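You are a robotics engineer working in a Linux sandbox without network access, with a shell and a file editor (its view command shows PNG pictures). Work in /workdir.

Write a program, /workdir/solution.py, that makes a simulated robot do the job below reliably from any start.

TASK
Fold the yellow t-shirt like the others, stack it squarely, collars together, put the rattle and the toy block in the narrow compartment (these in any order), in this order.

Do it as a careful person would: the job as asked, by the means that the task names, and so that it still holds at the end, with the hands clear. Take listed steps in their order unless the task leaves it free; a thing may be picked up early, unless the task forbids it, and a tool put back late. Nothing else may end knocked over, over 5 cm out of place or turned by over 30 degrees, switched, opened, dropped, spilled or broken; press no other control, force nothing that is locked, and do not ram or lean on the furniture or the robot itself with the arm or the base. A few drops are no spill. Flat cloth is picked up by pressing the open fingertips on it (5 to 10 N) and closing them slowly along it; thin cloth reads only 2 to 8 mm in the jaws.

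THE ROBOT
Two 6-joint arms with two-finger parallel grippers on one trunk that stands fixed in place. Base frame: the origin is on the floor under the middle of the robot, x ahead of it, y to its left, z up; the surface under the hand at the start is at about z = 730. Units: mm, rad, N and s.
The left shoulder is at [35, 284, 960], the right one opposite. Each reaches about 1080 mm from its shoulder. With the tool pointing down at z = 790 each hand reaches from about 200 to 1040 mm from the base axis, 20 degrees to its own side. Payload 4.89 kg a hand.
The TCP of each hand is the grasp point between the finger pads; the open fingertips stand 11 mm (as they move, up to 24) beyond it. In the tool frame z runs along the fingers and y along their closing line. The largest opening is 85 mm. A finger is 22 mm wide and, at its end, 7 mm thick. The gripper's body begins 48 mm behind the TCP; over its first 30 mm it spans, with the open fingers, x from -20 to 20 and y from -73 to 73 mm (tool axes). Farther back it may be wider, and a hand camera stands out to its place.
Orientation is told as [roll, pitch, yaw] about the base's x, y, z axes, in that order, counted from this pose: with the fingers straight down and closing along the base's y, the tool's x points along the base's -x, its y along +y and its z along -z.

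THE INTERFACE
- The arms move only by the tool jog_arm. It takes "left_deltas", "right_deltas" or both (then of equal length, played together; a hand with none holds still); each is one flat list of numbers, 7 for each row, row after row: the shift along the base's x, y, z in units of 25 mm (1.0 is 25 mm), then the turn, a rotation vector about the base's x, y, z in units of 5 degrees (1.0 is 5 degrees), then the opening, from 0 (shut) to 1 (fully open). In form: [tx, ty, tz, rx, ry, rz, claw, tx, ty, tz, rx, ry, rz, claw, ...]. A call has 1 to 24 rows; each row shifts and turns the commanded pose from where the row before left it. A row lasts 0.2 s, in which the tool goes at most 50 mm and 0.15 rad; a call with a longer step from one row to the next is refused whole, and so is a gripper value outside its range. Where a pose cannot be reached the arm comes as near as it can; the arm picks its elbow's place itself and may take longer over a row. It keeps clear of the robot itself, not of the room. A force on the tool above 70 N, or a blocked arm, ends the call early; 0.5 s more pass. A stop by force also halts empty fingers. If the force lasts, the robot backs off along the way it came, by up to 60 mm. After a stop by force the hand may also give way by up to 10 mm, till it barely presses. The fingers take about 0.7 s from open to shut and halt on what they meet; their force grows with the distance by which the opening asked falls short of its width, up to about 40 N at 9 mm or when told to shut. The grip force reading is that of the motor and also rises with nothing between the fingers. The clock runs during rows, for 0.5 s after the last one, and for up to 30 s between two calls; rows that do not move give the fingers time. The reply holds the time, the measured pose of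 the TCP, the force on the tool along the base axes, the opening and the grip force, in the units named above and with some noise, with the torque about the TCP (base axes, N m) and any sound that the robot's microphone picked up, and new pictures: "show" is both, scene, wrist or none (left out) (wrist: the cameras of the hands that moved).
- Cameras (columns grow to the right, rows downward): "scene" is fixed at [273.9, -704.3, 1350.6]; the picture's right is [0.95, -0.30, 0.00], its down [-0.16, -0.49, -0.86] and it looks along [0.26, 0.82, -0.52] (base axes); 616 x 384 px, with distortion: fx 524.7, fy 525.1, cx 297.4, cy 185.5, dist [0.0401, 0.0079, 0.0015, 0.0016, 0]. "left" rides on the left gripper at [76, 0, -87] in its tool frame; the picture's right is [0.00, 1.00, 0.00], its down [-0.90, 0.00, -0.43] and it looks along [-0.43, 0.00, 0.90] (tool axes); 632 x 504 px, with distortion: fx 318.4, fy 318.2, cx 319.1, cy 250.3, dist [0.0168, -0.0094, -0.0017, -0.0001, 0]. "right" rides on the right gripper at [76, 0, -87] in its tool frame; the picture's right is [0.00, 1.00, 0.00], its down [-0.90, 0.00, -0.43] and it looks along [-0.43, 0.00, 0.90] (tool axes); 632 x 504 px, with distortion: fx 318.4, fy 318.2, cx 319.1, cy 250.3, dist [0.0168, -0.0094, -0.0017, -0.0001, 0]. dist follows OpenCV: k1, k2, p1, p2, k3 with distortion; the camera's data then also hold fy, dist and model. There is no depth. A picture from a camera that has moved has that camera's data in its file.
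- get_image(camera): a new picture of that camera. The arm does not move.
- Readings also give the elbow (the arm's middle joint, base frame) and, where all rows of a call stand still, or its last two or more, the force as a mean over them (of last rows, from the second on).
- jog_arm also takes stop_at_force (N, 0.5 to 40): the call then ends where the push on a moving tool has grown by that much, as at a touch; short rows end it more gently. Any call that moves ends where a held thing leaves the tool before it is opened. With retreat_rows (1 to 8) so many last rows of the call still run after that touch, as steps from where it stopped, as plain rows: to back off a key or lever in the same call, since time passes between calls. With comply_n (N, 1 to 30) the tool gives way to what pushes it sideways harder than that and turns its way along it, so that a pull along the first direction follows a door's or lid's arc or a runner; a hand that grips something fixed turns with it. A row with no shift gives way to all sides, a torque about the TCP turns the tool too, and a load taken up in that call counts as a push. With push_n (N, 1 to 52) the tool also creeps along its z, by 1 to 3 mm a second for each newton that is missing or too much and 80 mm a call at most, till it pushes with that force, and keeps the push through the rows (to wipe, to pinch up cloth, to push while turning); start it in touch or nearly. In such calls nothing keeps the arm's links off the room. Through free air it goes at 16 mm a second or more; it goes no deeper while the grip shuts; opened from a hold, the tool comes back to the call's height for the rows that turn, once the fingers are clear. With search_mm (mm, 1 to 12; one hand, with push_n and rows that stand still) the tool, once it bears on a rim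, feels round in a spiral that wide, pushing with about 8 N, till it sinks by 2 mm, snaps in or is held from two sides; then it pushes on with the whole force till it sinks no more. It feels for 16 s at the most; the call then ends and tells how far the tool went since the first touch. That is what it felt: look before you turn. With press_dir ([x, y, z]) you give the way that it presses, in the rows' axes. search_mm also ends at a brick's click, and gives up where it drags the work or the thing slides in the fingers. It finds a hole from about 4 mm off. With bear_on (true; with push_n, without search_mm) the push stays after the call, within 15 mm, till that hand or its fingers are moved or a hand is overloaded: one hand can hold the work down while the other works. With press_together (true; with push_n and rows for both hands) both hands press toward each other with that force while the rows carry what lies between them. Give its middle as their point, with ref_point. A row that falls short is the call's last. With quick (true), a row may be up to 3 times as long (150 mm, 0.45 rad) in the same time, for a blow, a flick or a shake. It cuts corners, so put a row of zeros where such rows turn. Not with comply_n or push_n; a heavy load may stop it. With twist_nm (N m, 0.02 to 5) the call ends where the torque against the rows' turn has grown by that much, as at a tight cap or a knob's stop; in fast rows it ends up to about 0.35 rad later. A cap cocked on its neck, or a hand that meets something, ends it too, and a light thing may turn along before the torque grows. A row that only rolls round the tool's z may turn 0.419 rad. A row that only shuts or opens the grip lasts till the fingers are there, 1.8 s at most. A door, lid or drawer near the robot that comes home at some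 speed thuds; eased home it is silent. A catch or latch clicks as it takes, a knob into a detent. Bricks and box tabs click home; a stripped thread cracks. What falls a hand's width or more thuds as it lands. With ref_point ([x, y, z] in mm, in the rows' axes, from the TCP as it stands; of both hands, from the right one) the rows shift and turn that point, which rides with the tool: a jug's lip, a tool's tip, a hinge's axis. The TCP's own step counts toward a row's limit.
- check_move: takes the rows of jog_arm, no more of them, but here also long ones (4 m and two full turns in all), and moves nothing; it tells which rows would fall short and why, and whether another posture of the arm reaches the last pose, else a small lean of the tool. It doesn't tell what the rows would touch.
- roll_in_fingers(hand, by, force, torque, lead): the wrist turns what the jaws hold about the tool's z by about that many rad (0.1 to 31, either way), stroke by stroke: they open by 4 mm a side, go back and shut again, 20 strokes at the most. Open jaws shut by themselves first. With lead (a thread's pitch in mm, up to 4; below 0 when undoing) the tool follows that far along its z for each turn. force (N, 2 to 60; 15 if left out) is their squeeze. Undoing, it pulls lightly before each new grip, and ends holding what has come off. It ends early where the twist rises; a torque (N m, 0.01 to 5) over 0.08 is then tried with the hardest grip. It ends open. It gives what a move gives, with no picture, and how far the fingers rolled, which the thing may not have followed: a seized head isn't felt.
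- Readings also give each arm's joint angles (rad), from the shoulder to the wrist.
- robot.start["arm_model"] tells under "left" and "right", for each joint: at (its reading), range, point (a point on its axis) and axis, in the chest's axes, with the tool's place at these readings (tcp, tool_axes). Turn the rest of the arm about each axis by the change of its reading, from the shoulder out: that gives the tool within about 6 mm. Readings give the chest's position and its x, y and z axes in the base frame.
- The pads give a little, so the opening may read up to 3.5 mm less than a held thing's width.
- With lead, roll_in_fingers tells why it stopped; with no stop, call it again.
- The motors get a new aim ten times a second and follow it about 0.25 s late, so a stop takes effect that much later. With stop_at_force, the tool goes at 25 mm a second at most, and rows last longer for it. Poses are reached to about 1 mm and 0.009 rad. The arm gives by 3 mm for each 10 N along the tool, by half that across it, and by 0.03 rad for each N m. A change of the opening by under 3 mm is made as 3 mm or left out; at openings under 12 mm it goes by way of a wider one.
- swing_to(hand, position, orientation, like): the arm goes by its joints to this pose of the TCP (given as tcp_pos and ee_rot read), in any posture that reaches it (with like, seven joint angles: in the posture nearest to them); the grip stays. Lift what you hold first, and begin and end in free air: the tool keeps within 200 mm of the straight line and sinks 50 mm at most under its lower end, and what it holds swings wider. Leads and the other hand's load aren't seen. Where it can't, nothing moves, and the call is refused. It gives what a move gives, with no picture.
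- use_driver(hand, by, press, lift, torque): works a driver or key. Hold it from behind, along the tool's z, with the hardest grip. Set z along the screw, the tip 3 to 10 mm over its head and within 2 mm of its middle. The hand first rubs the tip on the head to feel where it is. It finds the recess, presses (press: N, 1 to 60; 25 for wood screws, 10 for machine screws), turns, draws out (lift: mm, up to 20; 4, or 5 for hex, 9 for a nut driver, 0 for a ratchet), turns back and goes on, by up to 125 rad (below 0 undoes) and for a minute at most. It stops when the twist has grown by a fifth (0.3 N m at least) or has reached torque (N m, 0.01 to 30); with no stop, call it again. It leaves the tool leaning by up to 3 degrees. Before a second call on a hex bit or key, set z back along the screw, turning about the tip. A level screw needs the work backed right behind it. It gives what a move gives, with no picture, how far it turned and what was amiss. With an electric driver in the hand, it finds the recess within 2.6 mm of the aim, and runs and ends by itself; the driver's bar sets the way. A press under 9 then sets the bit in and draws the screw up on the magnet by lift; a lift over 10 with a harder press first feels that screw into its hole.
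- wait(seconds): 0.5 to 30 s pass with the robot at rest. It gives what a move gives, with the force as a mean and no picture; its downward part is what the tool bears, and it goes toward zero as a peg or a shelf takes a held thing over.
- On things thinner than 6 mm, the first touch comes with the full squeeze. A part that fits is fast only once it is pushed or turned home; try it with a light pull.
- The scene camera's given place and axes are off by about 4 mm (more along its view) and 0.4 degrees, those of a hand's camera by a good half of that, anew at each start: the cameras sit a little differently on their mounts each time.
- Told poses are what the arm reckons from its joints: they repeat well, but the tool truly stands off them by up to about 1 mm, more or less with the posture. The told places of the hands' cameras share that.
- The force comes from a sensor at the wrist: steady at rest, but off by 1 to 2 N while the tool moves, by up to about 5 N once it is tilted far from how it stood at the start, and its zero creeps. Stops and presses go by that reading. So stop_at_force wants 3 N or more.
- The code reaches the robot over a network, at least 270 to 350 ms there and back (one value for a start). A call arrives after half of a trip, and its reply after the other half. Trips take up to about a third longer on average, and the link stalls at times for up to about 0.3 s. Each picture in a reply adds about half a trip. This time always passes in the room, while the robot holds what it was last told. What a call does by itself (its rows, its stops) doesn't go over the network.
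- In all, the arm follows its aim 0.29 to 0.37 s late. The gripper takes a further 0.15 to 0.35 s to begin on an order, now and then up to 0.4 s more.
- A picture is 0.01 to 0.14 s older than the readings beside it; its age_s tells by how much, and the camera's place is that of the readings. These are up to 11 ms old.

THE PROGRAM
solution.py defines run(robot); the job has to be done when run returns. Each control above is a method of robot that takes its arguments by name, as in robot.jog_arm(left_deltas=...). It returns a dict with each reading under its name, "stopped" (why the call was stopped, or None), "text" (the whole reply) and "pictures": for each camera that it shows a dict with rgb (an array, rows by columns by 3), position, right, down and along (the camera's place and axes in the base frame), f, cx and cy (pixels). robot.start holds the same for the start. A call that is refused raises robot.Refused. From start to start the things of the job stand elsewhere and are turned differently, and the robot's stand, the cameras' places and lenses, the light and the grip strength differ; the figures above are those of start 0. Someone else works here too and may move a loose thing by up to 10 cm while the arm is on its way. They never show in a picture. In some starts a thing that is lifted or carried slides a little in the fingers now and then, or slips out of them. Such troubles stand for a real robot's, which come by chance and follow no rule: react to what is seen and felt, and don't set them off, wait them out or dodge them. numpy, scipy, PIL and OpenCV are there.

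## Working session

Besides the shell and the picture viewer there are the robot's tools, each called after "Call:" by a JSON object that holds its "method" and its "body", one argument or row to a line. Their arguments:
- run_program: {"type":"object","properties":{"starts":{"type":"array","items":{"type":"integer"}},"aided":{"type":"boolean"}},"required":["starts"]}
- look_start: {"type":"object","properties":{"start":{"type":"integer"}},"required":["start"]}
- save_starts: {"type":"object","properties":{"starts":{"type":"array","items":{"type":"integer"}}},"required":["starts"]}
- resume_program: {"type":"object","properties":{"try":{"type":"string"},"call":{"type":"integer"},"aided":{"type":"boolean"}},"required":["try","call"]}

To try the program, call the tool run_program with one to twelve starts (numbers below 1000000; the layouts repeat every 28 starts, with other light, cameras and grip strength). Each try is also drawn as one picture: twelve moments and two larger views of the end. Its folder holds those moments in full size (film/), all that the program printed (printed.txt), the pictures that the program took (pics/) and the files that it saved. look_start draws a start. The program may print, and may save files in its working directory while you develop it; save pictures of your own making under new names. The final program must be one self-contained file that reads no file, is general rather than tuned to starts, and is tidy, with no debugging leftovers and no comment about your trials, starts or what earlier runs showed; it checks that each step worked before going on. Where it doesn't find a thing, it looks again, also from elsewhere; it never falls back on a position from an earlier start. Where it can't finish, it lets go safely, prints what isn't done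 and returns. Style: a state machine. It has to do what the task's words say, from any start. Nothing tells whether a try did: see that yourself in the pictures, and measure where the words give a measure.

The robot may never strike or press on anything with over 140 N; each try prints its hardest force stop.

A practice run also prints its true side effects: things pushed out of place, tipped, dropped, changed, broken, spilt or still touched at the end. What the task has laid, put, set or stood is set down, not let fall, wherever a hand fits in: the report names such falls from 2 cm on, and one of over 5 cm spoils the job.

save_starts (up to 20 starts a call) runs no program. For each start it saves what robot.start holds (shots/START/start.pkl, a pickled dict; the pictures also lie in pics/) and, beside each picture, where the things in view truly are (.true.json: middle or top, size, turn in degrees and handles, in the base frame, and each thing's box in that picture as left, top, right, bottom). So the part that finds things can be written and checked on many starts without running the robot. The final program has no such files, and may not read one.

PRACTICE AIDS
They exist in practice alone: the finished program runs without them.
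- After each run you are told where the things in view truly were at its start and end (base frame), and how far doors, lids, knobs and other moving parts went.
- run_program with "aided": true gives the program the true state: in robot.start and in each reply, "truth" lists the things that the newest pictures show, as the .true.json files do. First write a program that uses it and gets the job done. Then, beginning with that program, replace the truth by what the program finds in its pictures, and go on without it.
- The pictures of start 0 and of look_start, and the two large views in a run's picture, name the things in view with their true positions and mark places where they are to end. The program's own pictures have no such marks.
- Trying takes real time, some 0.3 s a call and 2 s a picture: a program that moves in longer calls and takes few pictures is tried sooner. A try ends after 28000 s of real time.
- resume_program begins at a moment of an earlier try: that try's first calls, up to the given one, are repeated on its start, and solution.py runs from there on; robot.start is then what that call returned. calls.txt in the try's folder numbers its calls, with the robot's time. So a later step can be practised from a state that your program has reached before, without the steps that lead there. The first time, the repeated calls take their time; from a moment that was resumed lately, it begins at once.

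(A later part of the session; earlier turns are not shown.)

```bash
    return (np.maximum(radius - 850, 0) / 60) ** 2 + (np.maximum(275 - points[..., 0], 0) / 25) ** 2 + (radius / 1200) ** 2


def best_place(work, table, room, toys):
    """(cost, Frame) of the best place for this kind of work; a toy in the way adds to the cost."""
    origins = Grid((table.front + 190, table.right + 400), (190, 400), 12.0).points.reshape(-1, 1, 2)
    rim = traced(np.vstack([work.ground, work.ground[:1]]), 30)
    options = []
    for degrees, extra in work.angles.items():
        turned = Frame(0, 0, rad(degrees))
        points = origins + turned.place(rim)
        cost = extra + (np.maximum(38 - room(points).min(1), 0) / 9) ** 2
        cost += (np.maximum(26 - table.inside(points).min(1), 0) / 7) ** 2
        for hand, grips in work.grips.items():
            cost += reach_cost(hand, origins + turned.place(grips)).sum(1)
        inner = origins + turned.place(np.vstack([rim, (rim + rim.mean(0)) / 2, rim.mean(0)]))
        for toy in toys:
            cost += 1.5 * (np.linalg.norm(inner - toy.origin, axis=-1).min(1) < TOY_ROOM)
        options.append((cost.min(), Frame(*origins[cost.argmin(), 0], rad(degrees))))
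    return min(options, key=lambda option: option[0])


TOY_ROOM = 85.0
TOY_GRIP_Z, TOY_LIFT = TABLE + 27, 46.0


def toy_moves(name, toy, spot, ways, slack, fits):
    """The ways to take a toy to the spot; it is to lie there along one of the ways, or anyhow if None."""
    lead = 26 if name == "rattle" else 0
    closings = [math.pi / 2] if name == "rattle" else [0, math.pi / 2]
    turns = np.radians([0, 25, -25, 50, -50]) if ways is None else [wrap(way - toy.angle) for way in ways]
    moves = []
    for closing, turn, hand in itertools.product(closings, turns, HANDS):
        grip, end = toy.at(lead, 0), spot + lead * heading(toy.angle + turn)
        high = TOY_GRIP_Z + TOY_LIFT
        stops = [(grip, high, 0.0), (end, high, turn), (end, TOY_GRIP_Z - 4, turn)]
        moves.append({hand: Carry(grip, toy.angle + closing, stops, slack, TOY_GRIP_Z, rad(58), rad(6), fits)})
    return moves


def tray_moves(tray, goal, side):
    """Slides the tray by the outer wall of its narrow compartment."""
    z = TABLE + 36
    return [{hand: Carry(tray.at(s, side * 157), tray.angle + math.pi / 2,
                         [(goal.at(s, side * 157), z, wrap(goal.angle - tray.angle))], z=z, most_lean=rad(50), more_lean=0)}
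            for hand in HANDS for s in (-10, -60)]


E
cat > src/70_job.py <<'E'
# ---------------------------------------------------------------- the job

State = enum.Enum("State", "SURVEY MAKE_ROOM INSPECT HANG TRAIL SPREAD LAY_FLAT FOLD_SIDES FOLD_HALF STACK "
                           "CHECK_STACK RETURN_TRAY PUT_TOYS DONE")
CLOTH_STATES = {State[name] for name in "INSPECT HANG TRAIL SPREAD LAY_FLAT FOLD_SIDES FOLD_HALF STACK CHECK_STACK".split()}
MOST_VISITS = collections.defaultdict(lambda: 12, {State.SURVEY: 4, State.INSPECT: 30})
SEARCH_POINTS = [(750, -250), (750, 200), (500, -250), (500, 200), (1000, -250), (1000, 200), (750, 600)]


class Job:
    """The state machine. Each state is the method of its name and returns the state that follows."""

    def __init__(self, robot):
        self.arms, self.visits = Arms(robot), collections.Counter()
        self.table = self.tray = self.tray_home = self.pile = self.places = None
        self.toys, self.toys_to_put = {}, list(TOY_SOLIDS)
        self.outline = self.shirt = self.shirt_at = self.shirt_level = None
        self.sides_to_fold, self.stacked = [], False

    def run(self, state=State.SURVEY):
        while state is not State.DONE:
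            self.visits[state] += 1
            if self.visits[state] > MOST_VISITS[state]:
                state = self.give_up(state)
                continue
            try:
                state = getattr(self, state.name.lower())()
            except Setback as setback:
                state = self.recover(state, setback)
        self.finish()

    # ---- finding things

    def locate_tray(self, pictures=()):
        """Looks at the tray and the pile from above, searching for them if need be."""
        guesses = [self.pile] if self.pile else [find_pile(picture, (750, 0), 600) for picture in pictures]
        for point in [guess.origin for guess in guesses if guess] + SEARCH_POINTS:
            for _ in range(2):
                picture = self.arms.look(np.add(point, (70, 40)), 440)
                pile = find_pile(picture, point, 420)
                if pile is None:
                    break
                if distance(pile.origin, point) < 70:
                    pile = find_pile(picture, pile.origin, 150) or pile
                    tray = find_tray(picture, pile)
                    if tray:
                        self.pile, self.tray = pile, tray
                        return picture
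                point = pile.origin
        raise Setback("the tray with the pile isn't found")

    def narrow_side(self):
        return -np.sign(self.tray.local(self.pile.origin)[1])

    def on_free_table(self):
        outside_tray = self.table.room(self.table.under(self.tray))
        return lambda points: (self.table.inside(points) > 4) & (outside_tray(points) > 5)

    def locate_toy(self, name):
        near = [self.toys[name].origin] if name in self.toys else []
        around = [(self.table.front + u, self.tray.origin[1] + v) for u in (560, 330) for v in (380, 80, 620)]
        for point, height in [(point, 330) for point in near] + [(point, 470) for point in near + around]:
            picture = self.arms.look(np.add(point, (30, 0)), height)
            found = find_toys(picture, point, 400, self.on_free_table())
            self.toys.update({other: frame for other, (_, frame) in found.items()})
            if name in found:
                return
        raise Setback(f"the {name} isn't found")

    def observe(self, ahead=110, thickness=3):
        """Finds the shirt's outline, with as many pictures as it takes to see all of it."""
        grid = Grid(self.shirt_at, 480, 1.5)
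        known, mask, leaf = (np.zeros(grid.points.shape[:2], bool) for _ in range(3))
        aims = [self.shirt_at + shift for shift in ((ahead, 0), (100, -250), (100, 250), (330, 0), (-80, 0))]
        for _ in range(6):
            view = TopView(self.arms.look(aims.pop(0), 470), grid, self.shirt_level + thickness)
            mask |= view.shirt() & ~known
            leaf |= view.leaf() & ~known
            known |= view.seen
            hidden = grown(mask, 5) & ~known
            if hidden.sum() > 12:
                aims.insert(0, grid.points[part_with_most(hidden, hidden)].mean(0) + (70, 0))
            elif mask.any():
                self.outline = Outline(grid, part_with_most(closed(mask, 5), mask), leaf)
                self.shirt_at = self.outline.centre
                return self.outline
            if not aims:
                break
        raise Setback("the shirt isn't found")

    def planned(self, alternatives):
        plan = best_plan(alternatives)
        if plan is None:
            raise Setback("the hands can't get there")
        return plan[1]

    # ---- making room

    def survey(self):
        pictures = [self.arms.robot.start["pictures"][hand] for hand in HANDS] if self.pile is None else []
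        pictures.append(self.locate_tray(pictures))
        self.tray_home = self.tray_home or self.tray
        for shift in ((-200, 100), (200, 300), (-200, 560), (200, 560)):
            pictures.append(self.arms.look(self.tray.origin + shift, 470))
        self.table = TableMap()
        for picture in pictures:
            self.table.add(picture)
        self.table.find_edges(self.tray)
        sightings = [(score, name, frame) for picture in pictures
                     for name, (score, frame) in find_toys(picture, self.tray.origin + (0, 250), 420, self.on_free_table()).items()]
        self.toys = {name: frame for _, name, frame in sorted(sightings, key=lambda sighting: sighting[0])}
        for name in TOY_SOLIDS:
            if name not in self.toys:
                self.locate_toy(name)
        self.table.settle(self.tray, self.toys.values())
        if not self.table.cloth.any():
            raise Setback("the yellow shirt isn't found")
        self.shirt_at, self.shirt_level = self.table.grid.points[self.table.cloth].mean(0), TABLE
        return State.MAKE_ROOM

    def toys_in(self, cells):
        room = self.table.room(cells)
        return [name for name, toy in self.toys.items() if room(toy.origin[None])[0] < TOY_ROOM - 10]

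    def tray_can_go(self, goal):
        corners = goal.place(TRAY[0][:, :2])
        return (not (self.table.under(self.tray, goal) & self.table.taken).any()
                and self.table.front + 15 < corners[:, 0].min() and corners[:, 0].max() < self.table.back - 15
                and best_plan(tray_moves(self.tray, goal, self.narrow_side())) is not None)

    def plan_room(self):
        """Chooses the places to work at. Returns where the tray is to stand and the cells to be kept free."""
        options = []
        for push in (0, 50, 100, 150):
            tray = self.tray.moved((push, 0))
            if push == 0 or self.tray_can_go(tray):
                room = self.table.room(self.table.taken | self.table.under(tray))
                places = {kind: best_place(work, self.table, room, self.toys.values()) for kind, work in WORK.items()}
                sliding = 1.5 + push / 200 + 1.5 * len(self.toys_in(self.table.under(self.tray, tray))) if push else 0
                options.append((sliding + sum(cost for cost, _ in places.values()), tray, places))
        _, tray, places = min(options, key=lambda option: option[0])
        self.places = {kind: frame for kind, (_, frame) in places.items()}
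        needed = self.table.grid.drawn([self.places[kind].place(work.ground) for kind, work in WORK.items()])
        return tray, needed | self.table.under(self.tray, tray) & ~self.table.under(self.tray)

    def make_room(self):
        tray, needed = self.plan_room()
        for name in sorted(self.toys_in(needed), key=lambda name: -self.toys[name].origin[0]):
            self.set_aside(name, needed | self.table.cloth, self.toys[name].origin)
        if distance(tray.origin, self.tray.origin) > 10:
            self.slide_tray(tray)
        return State.INSPECT

    def slide_tray(self, goal):
        plan = self.planned(tray_moves(self.tray, goal, self.narrow_side()))
        (hand, (hover, grip, end)), = plan.items()
        self.arms.travel({hand: hover}, opening=0.35)
        self.arms.follow({hand: [backed_off(grip, 30)]})
        blocked = self.arms.follow({hand: [grip]}, stop_at_force=8)
        if not blocked:
            self.arms.set_jaws([hand], [0.0, 0.0])
        if blocked or not 2 < self.arms.width(hand) < 12:
            self.arms.let_go([hand], 0.35)
            raise Missed("the tray's wall was missed")
        blocked = self.arms.follow({hand: [end]}, stop_at_force=18)
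        self.arms.let_go([hand], 0.35)
        if blocked:
            raise Setback("the tray doesn't slide")
        self.pile = Frame(*goal.place(self.tray.local(self.pile.origin)), self.pile.angle + goal.angle - self.tray.angle)
        self.tray = goal

    # ---- the toys

    def move_toy(self, name, spot, ways, floor, slack):
        """Takes the toy to the spot and sets it down. Returns False if no hand can do that."""
        def fits(hand, grip):
            fingers = grip[:2] + np.outer([-44, 44], heading(grip[3] + math.pi / 2))
            return room(fingers).min() > 12 and self.table.clears_tall_things(links(hand, grip))

        others = [toy.place(np.vstack(TOY_SOLIDS[other])[:, :2]) for other, toy in self.toys.items() if other != name]
        room = self.table.room(self.table.taken | self.table.under(self.tray) | self.table.grid.drawn(others))
        for _ in range(4):
            toy = self.toys[name]
            plan = best_plan(toy_moves(name, toy, spot, ways, slack, fits))
            if plan is None:
                return False
            (hand, (hover, grip, lifted, over, down)), = plan[1].items()
            self.arms.travel({hand: hover}, opening=1.0)
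            found = find_toys(self.arms.picture(hand), toy.origin, 190, self.on_free_table())
            if name not in found:
                self.locate_toy(name)
                continue
            seen = self.toys[name] = found[name][1]
            if distance(seen.origin, toy.origin) < 12 and abs(wrap(seen.angle - toy.angle, math.pi / 2)) < rad(12):
                grip[:2] += seen.origin - toy.origin
                break
        else:
            raise Setback(f"the {name} doesn't keep its place")
        self.arms.opening[hand] = 0.8
        self.arms.follow({hand: [backed_off(grip, 45)]})
        blocked = self.arms.follow({hand: [grip]}, stop_at_force=8)
        if not blocked:
            self.arms.set_jaws([hand], [0.0, 0.0])
        if blocked or not 20 < self.arms.width(hand) < 60:
            self.arms.let_go([hand], 0.8)
            raise Missed(f"the {name} was missed")
        self.arms.carry({hand: [lifted, over]}, pace=30)
        self.toys[name] = Frame(*spot, seen.angle + over[3] - lifted[3])
        self.set_down(hand, raised(down, down[2] + floor - TABLE))
        return True

    def set_down(self, hand, pose):
        self.arms.follow({hand: [pose]}, stop_at_force=5)
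        held = self.arms.width(hand)
        self.arms.let_go([hand], min(1.0, (held + 14) / 85))
        if held < 8:
            raise Setback("the toy has slipped from the fingers")

    def set_aside(self, name, needed, near):
        """Puts the toy on the free spot of the table that is best in reach and nearest to near."""
        points = self.table.grid.points[::3, ::3].reshape(-1, 2)
        free = self.table.room(self.table.taken | self.table.under(self.tray))(points) > 80
        free &= (self.table.room(needed)(points) > TOY_ROOM) & (self.table.inside(points) > 70)
        for other, toy in self.toys.items():
            free &= (other == name) | (np.linalg.norm(points - toy.origin, axis=1) > 125)
        points = points[free]
        cost = np.linalg.norm(points - near, axis=1) / 150 + np.minimum(*(reach_cost(hand, points) for hand in HANDS))
        for spot in points[np.argsort(cost)][:60:6]:
            if self.move_toy(name, spot, None, TABLE, rad(45) if name == "rattle" else rad(15)):
                return
        raise Setback(f"there is no spot for the {name}")

    def put_toys(self):
        if not self.toys_to_put:
            return State.DONE
        name = self.toys_to_put[0]
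        self.locate_toy(name)
        spot = self.tray.at(48 if name == "rattle" else -66, self.narrow_side() * COMPARTMENT_OFFSET)
        ways = None if name != "rattle" else self.tray.angle + np.radians([0, 180, 12, 168, -12, 192])
        if self.move_toy(name, spot, ways, TRAY_FLOOR, rad(15) if name == "rattle" else 0.0):
            del self.toys[name]
            self.toys_to_put.remove(name)
        else:
            self.set_aside(name, self.table.under(self.tray), self.tray.at(-150, self.narrow_side() * 270))
        return State.PUT_TOYS

    # ---- spreading the shirt

    def work(self, alternatives, opening=0.35, force=6, pace=35.0):
        """Pinches the cloth, carries it through the stops of the best plan and lets go."""
        plan = self.planned(alternatives)
        self.arms.pinch(plan, opening, force)
        self.arms.carry({hand: poses[2:] for hand, poses in plan.items()}, pace)
        self.arms.let_go(list(plan))

    def inspect(self):
        outline = self.observe()
        misfit, self.shirt = outline.shoulders()
        if misfit > 5.5:
            self.shirt = None
            return State.HANG
        facing = math.cos(self.shirt.angle - self.places["flat"].angle)
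        if outline.shows_print(self.shirt) != (facing < 0):
            return State.HANG
        misfit, whole = outline.whole(self.shirt)
        if misfit < 5 and distance(whole.at(170, 0), self.places["flat"].at(170, 0)) < 45 and facing > 0.95:
            self.shirt, self.sides_to_fold = whole, [-1, 1]
            return State.FOLD_SIDES
        return State.LAY_FLAT if best_plan(lay_flat_move(self.shirt, self.places["flat"])) else State.HANG

    def hang(self):
        """The right hand takes a corner: of a spread shirt, one that will bring its back to the top."""
        outline = self.outline

        def merit(corner):
            tip, _, sticks_out = corner
            if self.shirt is None:
                return sticks_out + (outline.centre[1] - tip[1]) / 1500 + distance(tip, outline.centre) / 3000
            side = 1 if outline.shows_print(self.shirt) else -1
            return -min(distance(tip, self.shirt.at(s, side * t)) for s, t in (SLEEVE_TIP, (LENGTH, HALF_WIDTH)))

        for hand in ("right", "left"):
            for tip, inward, _ in sorted(outline.corners(), key=merit, reverse=True):
                move = trail_move(hand, tip + 18 * heading(inward), inward, outline.centre, self.places["trail"], self.shirt_level)
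                plan = best_plan([{hand: move}])
                if plan:
                    self.arms.park([OTHER[hand]])
                    self.arms.pinch(plan[1])
                    self.drag_out(hand, plan[1][hand][2:])
                    return State.SPREAD
        raise Setback("no corner of the shirt is in reach")

    def drag_out(self, hand, poses):
        self.shirt_at, self.shirt_level = poses[1][:2], TABLE
        self.arms.carry({hand: poses[:3]}, rest=3)
        self.shirt_at = self.places["trail"].origin
        self.arms.carry({hand: poses[3:]})

    def trail(self):
        """The one hand that holds the shirt drags it out anew."""
        hand = next(hand for hand in HANDS if self.arms.holds(hand))
        self.arms.park([OTHER[hand]])
        here = self.arms.pose(hand)
        move = trail_move(hand, here[:2], here[3] - SIDE[hand] * rad(117), here[:2], self.places["trail"], max(TABLE, here[2] - 110))
        way = move.from_grip(hand, pose_at(here, here[2], here[3]))
        if way is None:
            raise Setback("the shirt can't be dragged out from here")
        self.drag_out(hand, way[1])
        return State.SPREAD

    def spread(self):
        """The free hand takes the far end of the trail; if that is long enough, both spread the shirt."""
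        holder = next(hand for hand in HANDS if self.arms.holds(hand))
        free, here = OTHER[holder], self.arms.pose(holder)
        outline = self.observe(ahead=60)
        far = np.argmax(np.linalg.norm(outline.rim - here[:2], axis=1))
        inward = outline.inward(24)[far]
        grip = outline.rim[far] + 17 * heading(inward)
        span = distance(grip, here) - 8
        place = self.places["spread"]
        held = spread_move(holder, here[:2], here[3] - SIDE[holder] * math.pi / 2, span, place).from_grip(holder, here)
        plan = held and agree({holder: [(held[0], [here, here] + held[1])],
                               free: spread_move(free, grip, inward, span, place).ways(free)})
        if span < 345 or not plan:
            self.arms.pinch(self.planned([{free: Carry(grip, inward, [], slack=rad(90), z=TABLE + 30)}]))
            self.arms.let_go([holder])
            return State.TRAIL
        self.arms.pinch({free: plan[1][free]})
        self.shirt_at = place.at(-90, 0)
        self.arms.carry({hand: poses[2:] for hand, poses in plan[1].items()})
        self.arms.let_go(HANDS)
        return State.INSPECT

    def lay_flat(self):
        plan = self.planned(lay_flat_move(self.shirt, self.places["flat"]))
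        self.arms.pinch(plan)
        self.shirt_at = self.places["flat"].at(190, 0)
        self.arms.carry({hand: poses[2:4] for hand, poses in plan.items()}, rest=4)
        self.arms.carry({hand: poses[4:] for hand, poses in plan.items()})
        self.arms.let_go(HANDS)
        return State.INSPECT

    # ---- folding and stacking

    def fold_sides(self):
        side = self.sides_to_fold[0]
        self.work(side_fold_move(self.outline, self.shirt, side), pace=25)
        edge = abs(self.observe().across(self.shirt, 0, LENGTH)[side > 0])
        if edge > FOLDED_WIDTH / 2 + 18:
            raise Setback("the side didn't stay folded")
        self.sides_to_fold.pop(0)
        return State.FOLD_SIDES if self.sides_to_fold else State.FOLD_HALF

    def fold_half(self):
        strip, length, width = self.outline.squared(self.shirt)
        if abs(length - LENGTH) > 25 or abs(width - FOLDED_WIDTH) > 24:
            raise Setback("the folded sides are untidy")
        self.work(half_fold_move(self.outline, strip), opening=0.4, pace=28)
        self.shirt, self.shirt_at = strip, strip.at(-85, 0)
        return State.STACK

    def packet(self):
        """Looks at the folded shirt. Returns its frame, which points to the fold, and its length."""
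        self.shirt, length, width = self.observe(ahead=50, thickness=12).squared(self.shirt)
        if abs(length - FOLDED_LENGTH) > 26 or abs(width - FOLDED_WIDTH) > 26:
            raise Setback("the folded shirt has the wrong size")
        return self.shirt, length

    def stack(self):
        packet, length = self.packet()
        self.locate_tray()
        in_the_way = self.table.room(self.table.grid.drawn([self.outline.rim] + [toy.place(box(90, 90, 0, 0)[:, :2]) for toy in self.toys.values()]))
        options = []
        for goal in [self.tray] + [self.tray_home.moved((-x, y)) for x in (0, 60, 120) for y in (0, 60, 120)]:
            shift = goal.origin - self.tray.origin
            away = distance(goal.origin, self.tray_home.origin) > 10
            sliding = 0 if goal is self.tray else 1.2 + np.linalg.norm(shift) / 300
            if sliding and (in_the_way(self.table.grid.points[self.table.under(self.tray, goal)]).min() < 20 or not self.tray_can_go(goal)):
                continue
            plan = best_plan(stack_move(self.outline, packet, length, self.pile.moved(shift)))
            if plan:
                options.append((plan[0] + sliding + 1.2 * away, goal))
        if not options:
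            raise Setback("the pile is out of reach")
        goal = min(options, key=lambda option: option[0])[1]
        if goal is not self.tray:
            self.slide_tray(goal)
            self.locate_tray()
        self.lay_on_pile(packet, length, self.pile)
        return State.CHECK_STACK

    def lay_on_pile(self, packet, length, aim):
        plan = self.planned(stack_move(self.outline, packet, length, aim, self.shirt_level))
        self.arms.pinch(plan, opening=0.45, force=7)
        self.arms.carry({hand: poses[2:5] for hand, poses in plan.items()}, pace=30)
        self.arms.carry({hand: poses[5:6] for hand, poses in plan.items()}, pace=30, rest=5)
        self.shirt, self.shirt_at, self.shirt_level = aim.moved(0, math.pi), aim.origin, PILE_TOP
        self.arms.carry({hand: poses[6:] for hand, poses in plan.items()}, pace=25)
        self.arms.let_go(HANDS, 0.45)

    def check_stack(self):
        packet, length = self.packet()
        self.stacked = True
        return State.RETURN_TRAY

    def return_tray(self):
        if distance(self.tray.origin, self.tray_home.origin) > 15:
            self.slide_tray(self.tray_home)
        return State.PUT_TOYS

    # ---- when something goes wrong

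    def release(self):
        """Lowers whatever the hands hold until it rests, and lets go."""
        hands = [hand for hand in HANDS if self.arms.opening[hand] == 0]
        if hands:
            poses = {hand: self.arms.pose(hand) for hand in hands}
            low = {hand: leaned_into_reach(hand, raised(pose, min(pose[2], LAID))) for hand, pose in poses.items()}
            paths = {hand: [low[hand]] for hand in hands if self.arms.holds(hand) and low[hand] is not None}
            if paths:
                self.arms.follow(paths, stop_at_force=5)
            self.arms.let_go(hands, 0.75)

    def recover(self, state, setback):
        holding = [hand for hand in HANDS if self.arms.holds(hand)]
        if state in CLOTH_STATES and len(holding) == 1 and state is not State.TRAIL:
            return state if isinstance(setback, Missed) else State.TRAIL
        try:
            self.release()
        except Setback:
            self.arms.opening = dict.fromkeys(HANDS, 1.0)
        if state in (State.FOLD_SIDES, State.FOLD_HALF, State.STACK) and isinstance(setback, Missed):
            return state
        if state in CLOTH_STATES:
            return State.INSPECT
        return State.SURVEY if state is State.MAKE_ROOM else state

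    def give_up(self, state):
        self.release()
        return State.RETURN_TRAY if state in CLOTH_STATES else State.DONE

    def finish(self):
        self.arms.park(HANDS)
        undone = ([] if self.stacked else ["folding and stacking the shirt"]) + [f"putting the {name} away" for name in self.toys_to_put]
        print("Not done: " + ", ".join(undone) if undone else "The job is done.")


def run(robot):
    Job(robot).run()
E
cat > tools/dev_tail.py <<'E'


# ======== dev only
import pickle, zlib, base64, time, traceback, functools
np.set_printoptions(precision=2, suppress=True, linewidth=200)
_J = {}
def log(*a):
    with open('log.txt', 'a') as f: f.write(' '.join(str(v) for v in a) + '\n')
Frame.__repr__ = lambda f: 'F(%.0f %.0f %.0f)' % (*f.origin, math.degrees(f.angle))
def _short(v):
    if isinstance(v, tuple): return '(' + ' '.join(_short(x) for x in v) + ')'
    if isinstance(v, float): return '%.1f' % v
    return str(v)
def _spy(cls, name, args=False):
    f = getattr(cls, name)
    def g(*a, **k):
        r = f(*a, **k); log('   ', name, _short(a[1:]) if args else '', _short(r)); return r
    setattr(cls, name, g)
for _n in ('shoulders', 'whole', 'squared', 'shows_print'): _spy(Outline, _n)
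def _pp(p): return '[%.0f %.0f %.0f y%.0f l%.0f]' % (*p[:3], math.degrees(p[3]), math.degrees(math.hypot(*p[4:])))
_bp = Job.planned
def _planned(self, alt):
    p = _bp(self, alt)
    for h, ps in p.items(): log('    plan', h, *[_pp(q) for q in ps[1:]])
    return p
Job.planned = _planned
_pin = Arms.pinch
def _pinch(self, plan, *a, **k):
    try: _pin(self, plan, *a, **k)
    finally: log('    pinch', *[h + _pp(self.pose(h)) + ' w%.1f' % self.width(h) for h in plan])
Arms.pinch = _pinch
_car = Arms.carry
def _carry(self, paths, *a, **k):
    try: _car(self, paths, *a, **k)
    finally: log('    carry', *[h + _pp(self.pose(h)) + ' w%.1f' % self.width(h) for h in paths])
Arms.carry = _carry
_obs = Job.observe
def _observe(self, *a, **k):
    o = _obs(self, *a, **k); log('    outline', o.centre.round(), 'area %.0f' % o.area, 'pic', _J['robot'].npic)
    pic = _J['robot'].pic; g = Grid(o.centre, 260, 1.3); v = TopView(pic, g, self.shirt_level + 3)
    im = v.rgb.astype(np.uint8)[:, :, ::-1].copy()
    for p in g.index(o.rim[::4]).round().astype(int): cv2.circle(im, tuple(int(x) for x in p), 0, (0, 0, 255))
    cv2.imwrite('o%02d_%s.png' % (len(_J.setdefault('obs', [])), _J['state']), im.transpose(1, 0, 2)[::-1, ::-1]); _J['obs'].append(1)
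    return o
Job.observe = _observe
def _dump(job):
    def conv(v):
        if isinstance(v, Frame): return ('F', *v.origin, v.angle)
        if isinstance(v, Outline): return ('O', v.grid.corner, v.grid.cell, v.mask)
        if isinstance(v, TableMap): return ('T', v.bare, v.cloth, v.taken, v.front, v.back, v.right)
        if isinstance(v, dict): return {k: conv(x) for k, x in v.items()}
        return v
    return zlib.compress(pickle.dumps({k: conv(v) for k, v in job.__dict__.items() if k not in ('arms', 'visits')}))
def _load(job, blob):
    def conv(v):
        if isinstance(v, dict): return {k: conv(x) for k, x in v.items()}
        if isinstance(v, tuple) and isinstance(v[0], str):
            if v[0] == 'F': return Frame(*v[1:])
            if v[0] == 'O':
                half = v[3].shape[0] * v[2] / 2
                return Outline(Grid(v[1] + half, half, v[2]), v[3], v[3] & False)
            t = TableMap(); t.bare, t.cloth, t.taken, t.front, t.back, t.right = v[1:]
            if t.front: t.tall = t.room(t.taken & (t.grid.points[..., 0] > t.front + 470))
            return t
        return v
    job.__dict__.update(conv(pickle.loads(zlib.decompress(blob))))
class _Stop(BaseException): pass
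def _wrap(st):
    name = st.name.lower(); f = getattr(Job, name)
    def g(self):
        r = _J['robot']; _J['state'] = name
        log('==', st.name, 'call', r.n, 't=%.0f' % self.arms.reading['clock'], 'real %.0f' % (time.time() - _J['t0']))
        open('s%03d_%s.bin' % (r.n, st.name), 'wb').write(_dump(self))
        if st.name in STOP_AT or self.visits[st] > MAX_VISITS.get(st.name, 99): raise _Stop()
        try: out = f(self)
        except Setback as e:
            log('  !!', type(e).__name__, e, '| line', traceback.extract_tb(e.__traceback__)[1].lineno); print('!!', st.name, str(e)[:80]); raise
        if name in ('survey', 'make_room', 'stack'):
            log('    tray', self.tray, 'pile', self.pile, 'toys', self.toys, 'edges', np.round([self.table.front, self.table.back, self.table.right]), self.places)
        return out
    setattr(Job, name, g)
for _s in State:
    if _s is not State.DONE: _wrap(_s)
class _Proxy:
    def __init__(s, r, n): s.r, s.n, s.start, s.Refused, s.npic = r, n, r.start, r.Refused, 0
    def jog_arm(s, **k):
        s.n += 1; out = s.r.jog_arm(**k)
        if (out['stopped'] and 'stop_at_force' not in k) or any('out of reach' in key for key in out): log('    TEXT', out['text'][:900].replace('\n', ' | '))
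        if 'sound' in out['text'].lower() or 'thud' in out['text']: log('    SOUND', [l for l in out['text'].split('\n') if 'sound' in l.lower() or 'thud' in l])
        return out
    def get_image(s, **k):
        out = s.r.get_image(**k); s.npic += 1; s.pic = out['pictures'][k['camera']]; return out
def run(robot):
    _J['t0'] = time.time(); _J['robot'] = _Proxy(robot, CALL0)
    job = Job(_J['robot'])
    if BLOB: _load(job, base64.b64decode(BLOB))
    try: job.run(State[FIRST])
    except _Stop: log('stopped (dev)')
    log('end call', _J['robot'].n, 't=%.0f' % job.arms.reading['clock'], 'real %.0f' % (time.time() - _J['t0']))
E
cat > tools/build.py <<'E'
#!/usr/bin/env python3
# build.py final | build.py [stop=A,B] [from=runs/X/sNNN_STATE.bin] [max=HANG:2,..] [first=STATE]
import sys,glob,base64,os,py_compile
os.chdir('/workdir')
src=''.join(open(f).read() for f in sorted(glob.glob('src/[1-9]0_*.py')))
a=dict(x.split('=',1) if '=' in x else (x,1) for x in sys.argv[1:])
if 'final' not in a:
    blob,first,n='','SURVEY',0
    if 'from' in a:
        blob=base64.b64encode(open(a['from'],'rb').read()).decode();b=os.path.basename(a['from'])[:-4];n=int(b[1:4]);first=b[5:]
    mx={k:int(v) for k,v in (x.split(':') for x in a.get('max','').split(',') if x)}
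    src+=open('tools/dev_tail.py').read()+f"\nSTOP_AT={a.get('stop','').split(',')}\nMAX_VISITS={mx}\nCALL0={n}\nFIRST={a.get('first',first)!r}\nBLOB={blob!r}\n"
    if 'extra' in a: src+=open(a['extra']).read()
open('solution.py','w').write(src);py_compile.compile('solution.py',doraise=True)
E
chmod +x tools/build.py; tools/build.py stop=MAKE_ROOM; python3 -c "import solution"; python3 -m pyflakes solution.py 2>&1 | head
```

```text
python3.13: No module named pyflakes
```

Call:
{"method": "run_program", "body": {
  "starts": [7,17,19],
  "aided": true
}}

```text
start 7: the program ran to its end; ended at 18 s after 11 calls; force stops 0; side effects: none; picture: runs/024_start7/film.png
truly, at the start (base frame, mm): baby t-shirt middle [408.0, 216.0, 753.0], its own corners (two of the hem, then the upper outer ends) [[452.0, 276.0, 765.0], [466.0, 125.0, 732.0], [313.0, 194.0, 731.0], [433.0, 294.0, 757.0]], the middle of its top edge [448.0, 287.0, 732.0], 25% lying open; rattle middle [677.0, 362.0, 748.0], turned -4.0 degrees; narrow compartment top [705.0, 217.0, 735.0], turned -88.0 degrees; toy block middle [895.0, 265.0, 750.0], turned 92.0 degrees; folded baby t-shirt middle [713.0, 56.0, 765.0], turned -87.0 degrees; folded baby t-shirt middle [710.0, 59.0, 745.0], turned -90.0 degrees; gift tray middle [709.0, 107.0, 743.0], turned -88.0 degrees
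truly, at the end (base frame, mm): rattle middle [677.0, 362.0, 748.0], turned -4.0 degrees; toy block middle [895.0, 265.0, 750.0], turned 92.0 degrees; leaflet middle [879.0, 990.0, 863.0], turned -90.0 degrees; square plate middle [650.0, 890.0, 738.0], turned -90.0 degrees

start 17: the program ran to its end; ended at 24 s after 12 calls; force stops 0; side effects: none; picture: runs/024_start17/film.png
truly, at the start (base frame, mm): baby t-shirt middle [316.0, -68.0, 753.0], its own corners (two of the hem, then the upper outer ends) [[365.0, -13.0, 765.0], [365.0, -164.0, 732.0], [219.0, -82.0, 731.0], [348.0, 7.0, 757.0]], the middle of its top edge [362.0, -2.0, 732.0], 25% lying open; rattle middle [690.0, 245.0, 748.0], turned -8.0 degrees; narrow compartment top [647.0, -20.0, 735.0], turned -111.0 degrees; toy block middle [679.0, 383.0, 750.0], turned 26.0 degrees; folded baby t-shirt middle [593.0, -172.0, 765.0], turned -109.0 degrees; folded baby t-shirt middle [590.0, -174.0, 745.0], turned -112.0 degrees; gift tray middle [608.0, -123.0, 743.0], turned -111.0 degrees; square plate middle [550.0, 590.0, 738.0], turned -90.0 degrees
truly, at the end (base frame, mm): baby t-shirt middle [316.0, -68.0, 753.0], its own corners (two of the hem, then the upper outer ends) [[365.0, -13.0, 765.0], [365.0, -164.0, 732.0], [219.0, -82.0, 731.0], [348.0, 7.0, 757.0]], the middle of its top edge [362.0, -2.0, 732.0], 25% lying open; rattle middle [690.0, 245.0, 748.0], turned -8.0 degrees; narrow compartment top [647.0, -20.0, 735.0], turned -111.0 degrees; toy block middle [679.0, 383.0, 750.0], turned 26.0 degrees; leaflet middle [779.0, 690.0, 863.0], turned -90.0 degrees; folded baby t-shirt middle [593.0, -172.0, 765.0], turned -109.0 degrees; folded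 baby t-shirt middle [590.0, -174.0, 745.0], turned -112.0 degrees

start 19: the program ran to its end; ended at 57 s after 26 calls; force stops 0; side effects: none; picture: runs/024_start19/film.png
truly, at the start (base frame, mm): baby t-shirt middle [620.0, -177.0, 753.0], its own corners (two of the hem, then the upper outer ends) [[683.0, -139.0, 765.0], [638.0, -284.0, 732.0], [524.0, -160.0, 731.0], [673.0, -115.0, 757.0]], the middle of its top edge [684.0, -128.0, 732.0], 25% lying open; rattle middle [866.0, 22.0, 748.0], turned 0.0 degrees; narrow compartment top [894.0, -197.0, 735.0], turned -79.0 degrees; toy block middle [1073.0, 182.0, 750.0], turned 163.0 degrees; napkin middle [613.0, 448.0, 748.0], its own corners [[638.0, 469.0, 731.0], [676.0, 403.0, 769.0], [611.0, 411.0, 781.0], [596.0, 537.0, 731.0]], 15% lying open; square plate middle [850.0, 440.0, 738.0], turned -90.0 degrees; folded baby t-shirt middle [926.0, -356.0, 765.0], turned -78.0 degrees; folded baby t-shirt middle [923.0, -347.0, 745.0], turned -81.0 degrees; gift tray middle [914.0, -305.0, 743.0], turned -79.0 degrees; boxwood sprig middle [843.0, 591.0, 798.0], turned -90.0 degrees; billy button flower middle [789.0, 623.0, 769.0], turned -90.0 degrees
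truly, at the end (base frame, mm): baby t-shirt middle [620.0, -177.0, 753.0], its own corners (two of the hem, then the upper outer ends) [[683.0, -139.0, 765.0], [638.0, -284.0, 732.0], [524.0, -160.0, 731.0], [673.0, -115.0, 757.0]], the middle of its top edge [684.0, -128.0, 732.0], 25% lying open; rattle middle [866.0, 22.0, 748.0], turned 0.0 degrees; narrow compartment top [894.0, -197.0, 735.0], turned -79.0 degrees; toy block middle [1073.0, 182.0, 750.0], turned 163.0 degrees; square plate middle [850.0, 440.0, 738.0], turned -90.0 degrees; leaflet middle [1079.0, 540.0, 863.0], turned -90.0 degrees
```

```bash
cd /workdir; cat runs/024_start*/log.txt; cat runs/024_start7/calls.txt | tr '\n' ';'; ls runs/024_start7 runs/024_start7/pics | tr '\n' ' '
```

```text
== SURVEY call 0 t=0 real 0
    tray F(607 -120 -21) pile F(591 -170 -18) toys {'rattle': F(687 242 263), 'toy block': F(675 382 27)} edges [ 172.  884. -312.] None
== MAKE_ROOM call 7 t=23 real 22
stopped (dev)
end call 7 t=23 real 22
== SURVEY call 0 t=0 real 0
    tray F(912 -305 10) pile F(924 -357 13) toys {'rattle': F(866 20 270), 'toy block': F(1073 183 74)} edges [ 484. 1184. -484.] None
== MAKE_ROOM call 16 t=56 real 43
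stopped (dev)
end call 16 t=56 real 43
== SURVEY call 0 t=0 real 0
    tray F(705 111 2) pile F(708 58 4) toys {'rattle': F(679 367 268), 'toy block': F(893 266 0)} edges [ 280. 1084.  -53.] None
== MAKE_ROOM call 6 t=18 real 18
stopped (dev)
end call 6 t=18 real 18
1 3.1 s jog_arm;2 6.1 s jog_arm;3 6.4 s get_image;4 8.8 s jog_arm;5 9.1 s get_image;6 11.8 s jog_arm;7 12.1 s get_image;8 15.1 s jog_arm;9 15.4 s get_image;10 17.7 s jog_arm;11 18.0 s get_image;runs/024_start7: calls.txt film film.png log.txt pics printed.txt s000_SURVEY.bin s006_MAKE_ROOM.bin solution.py  runs/024_start7/pics: 000_left.json 000_left.png 000_right.json 000_right.png 000_scene.json 000_scene.png 004_left.json 004_left.png 006_left.json 006_left.png 009_left.json 009_left.png 011_left.json 011_left.png 014_left.json 014_left.png 
```

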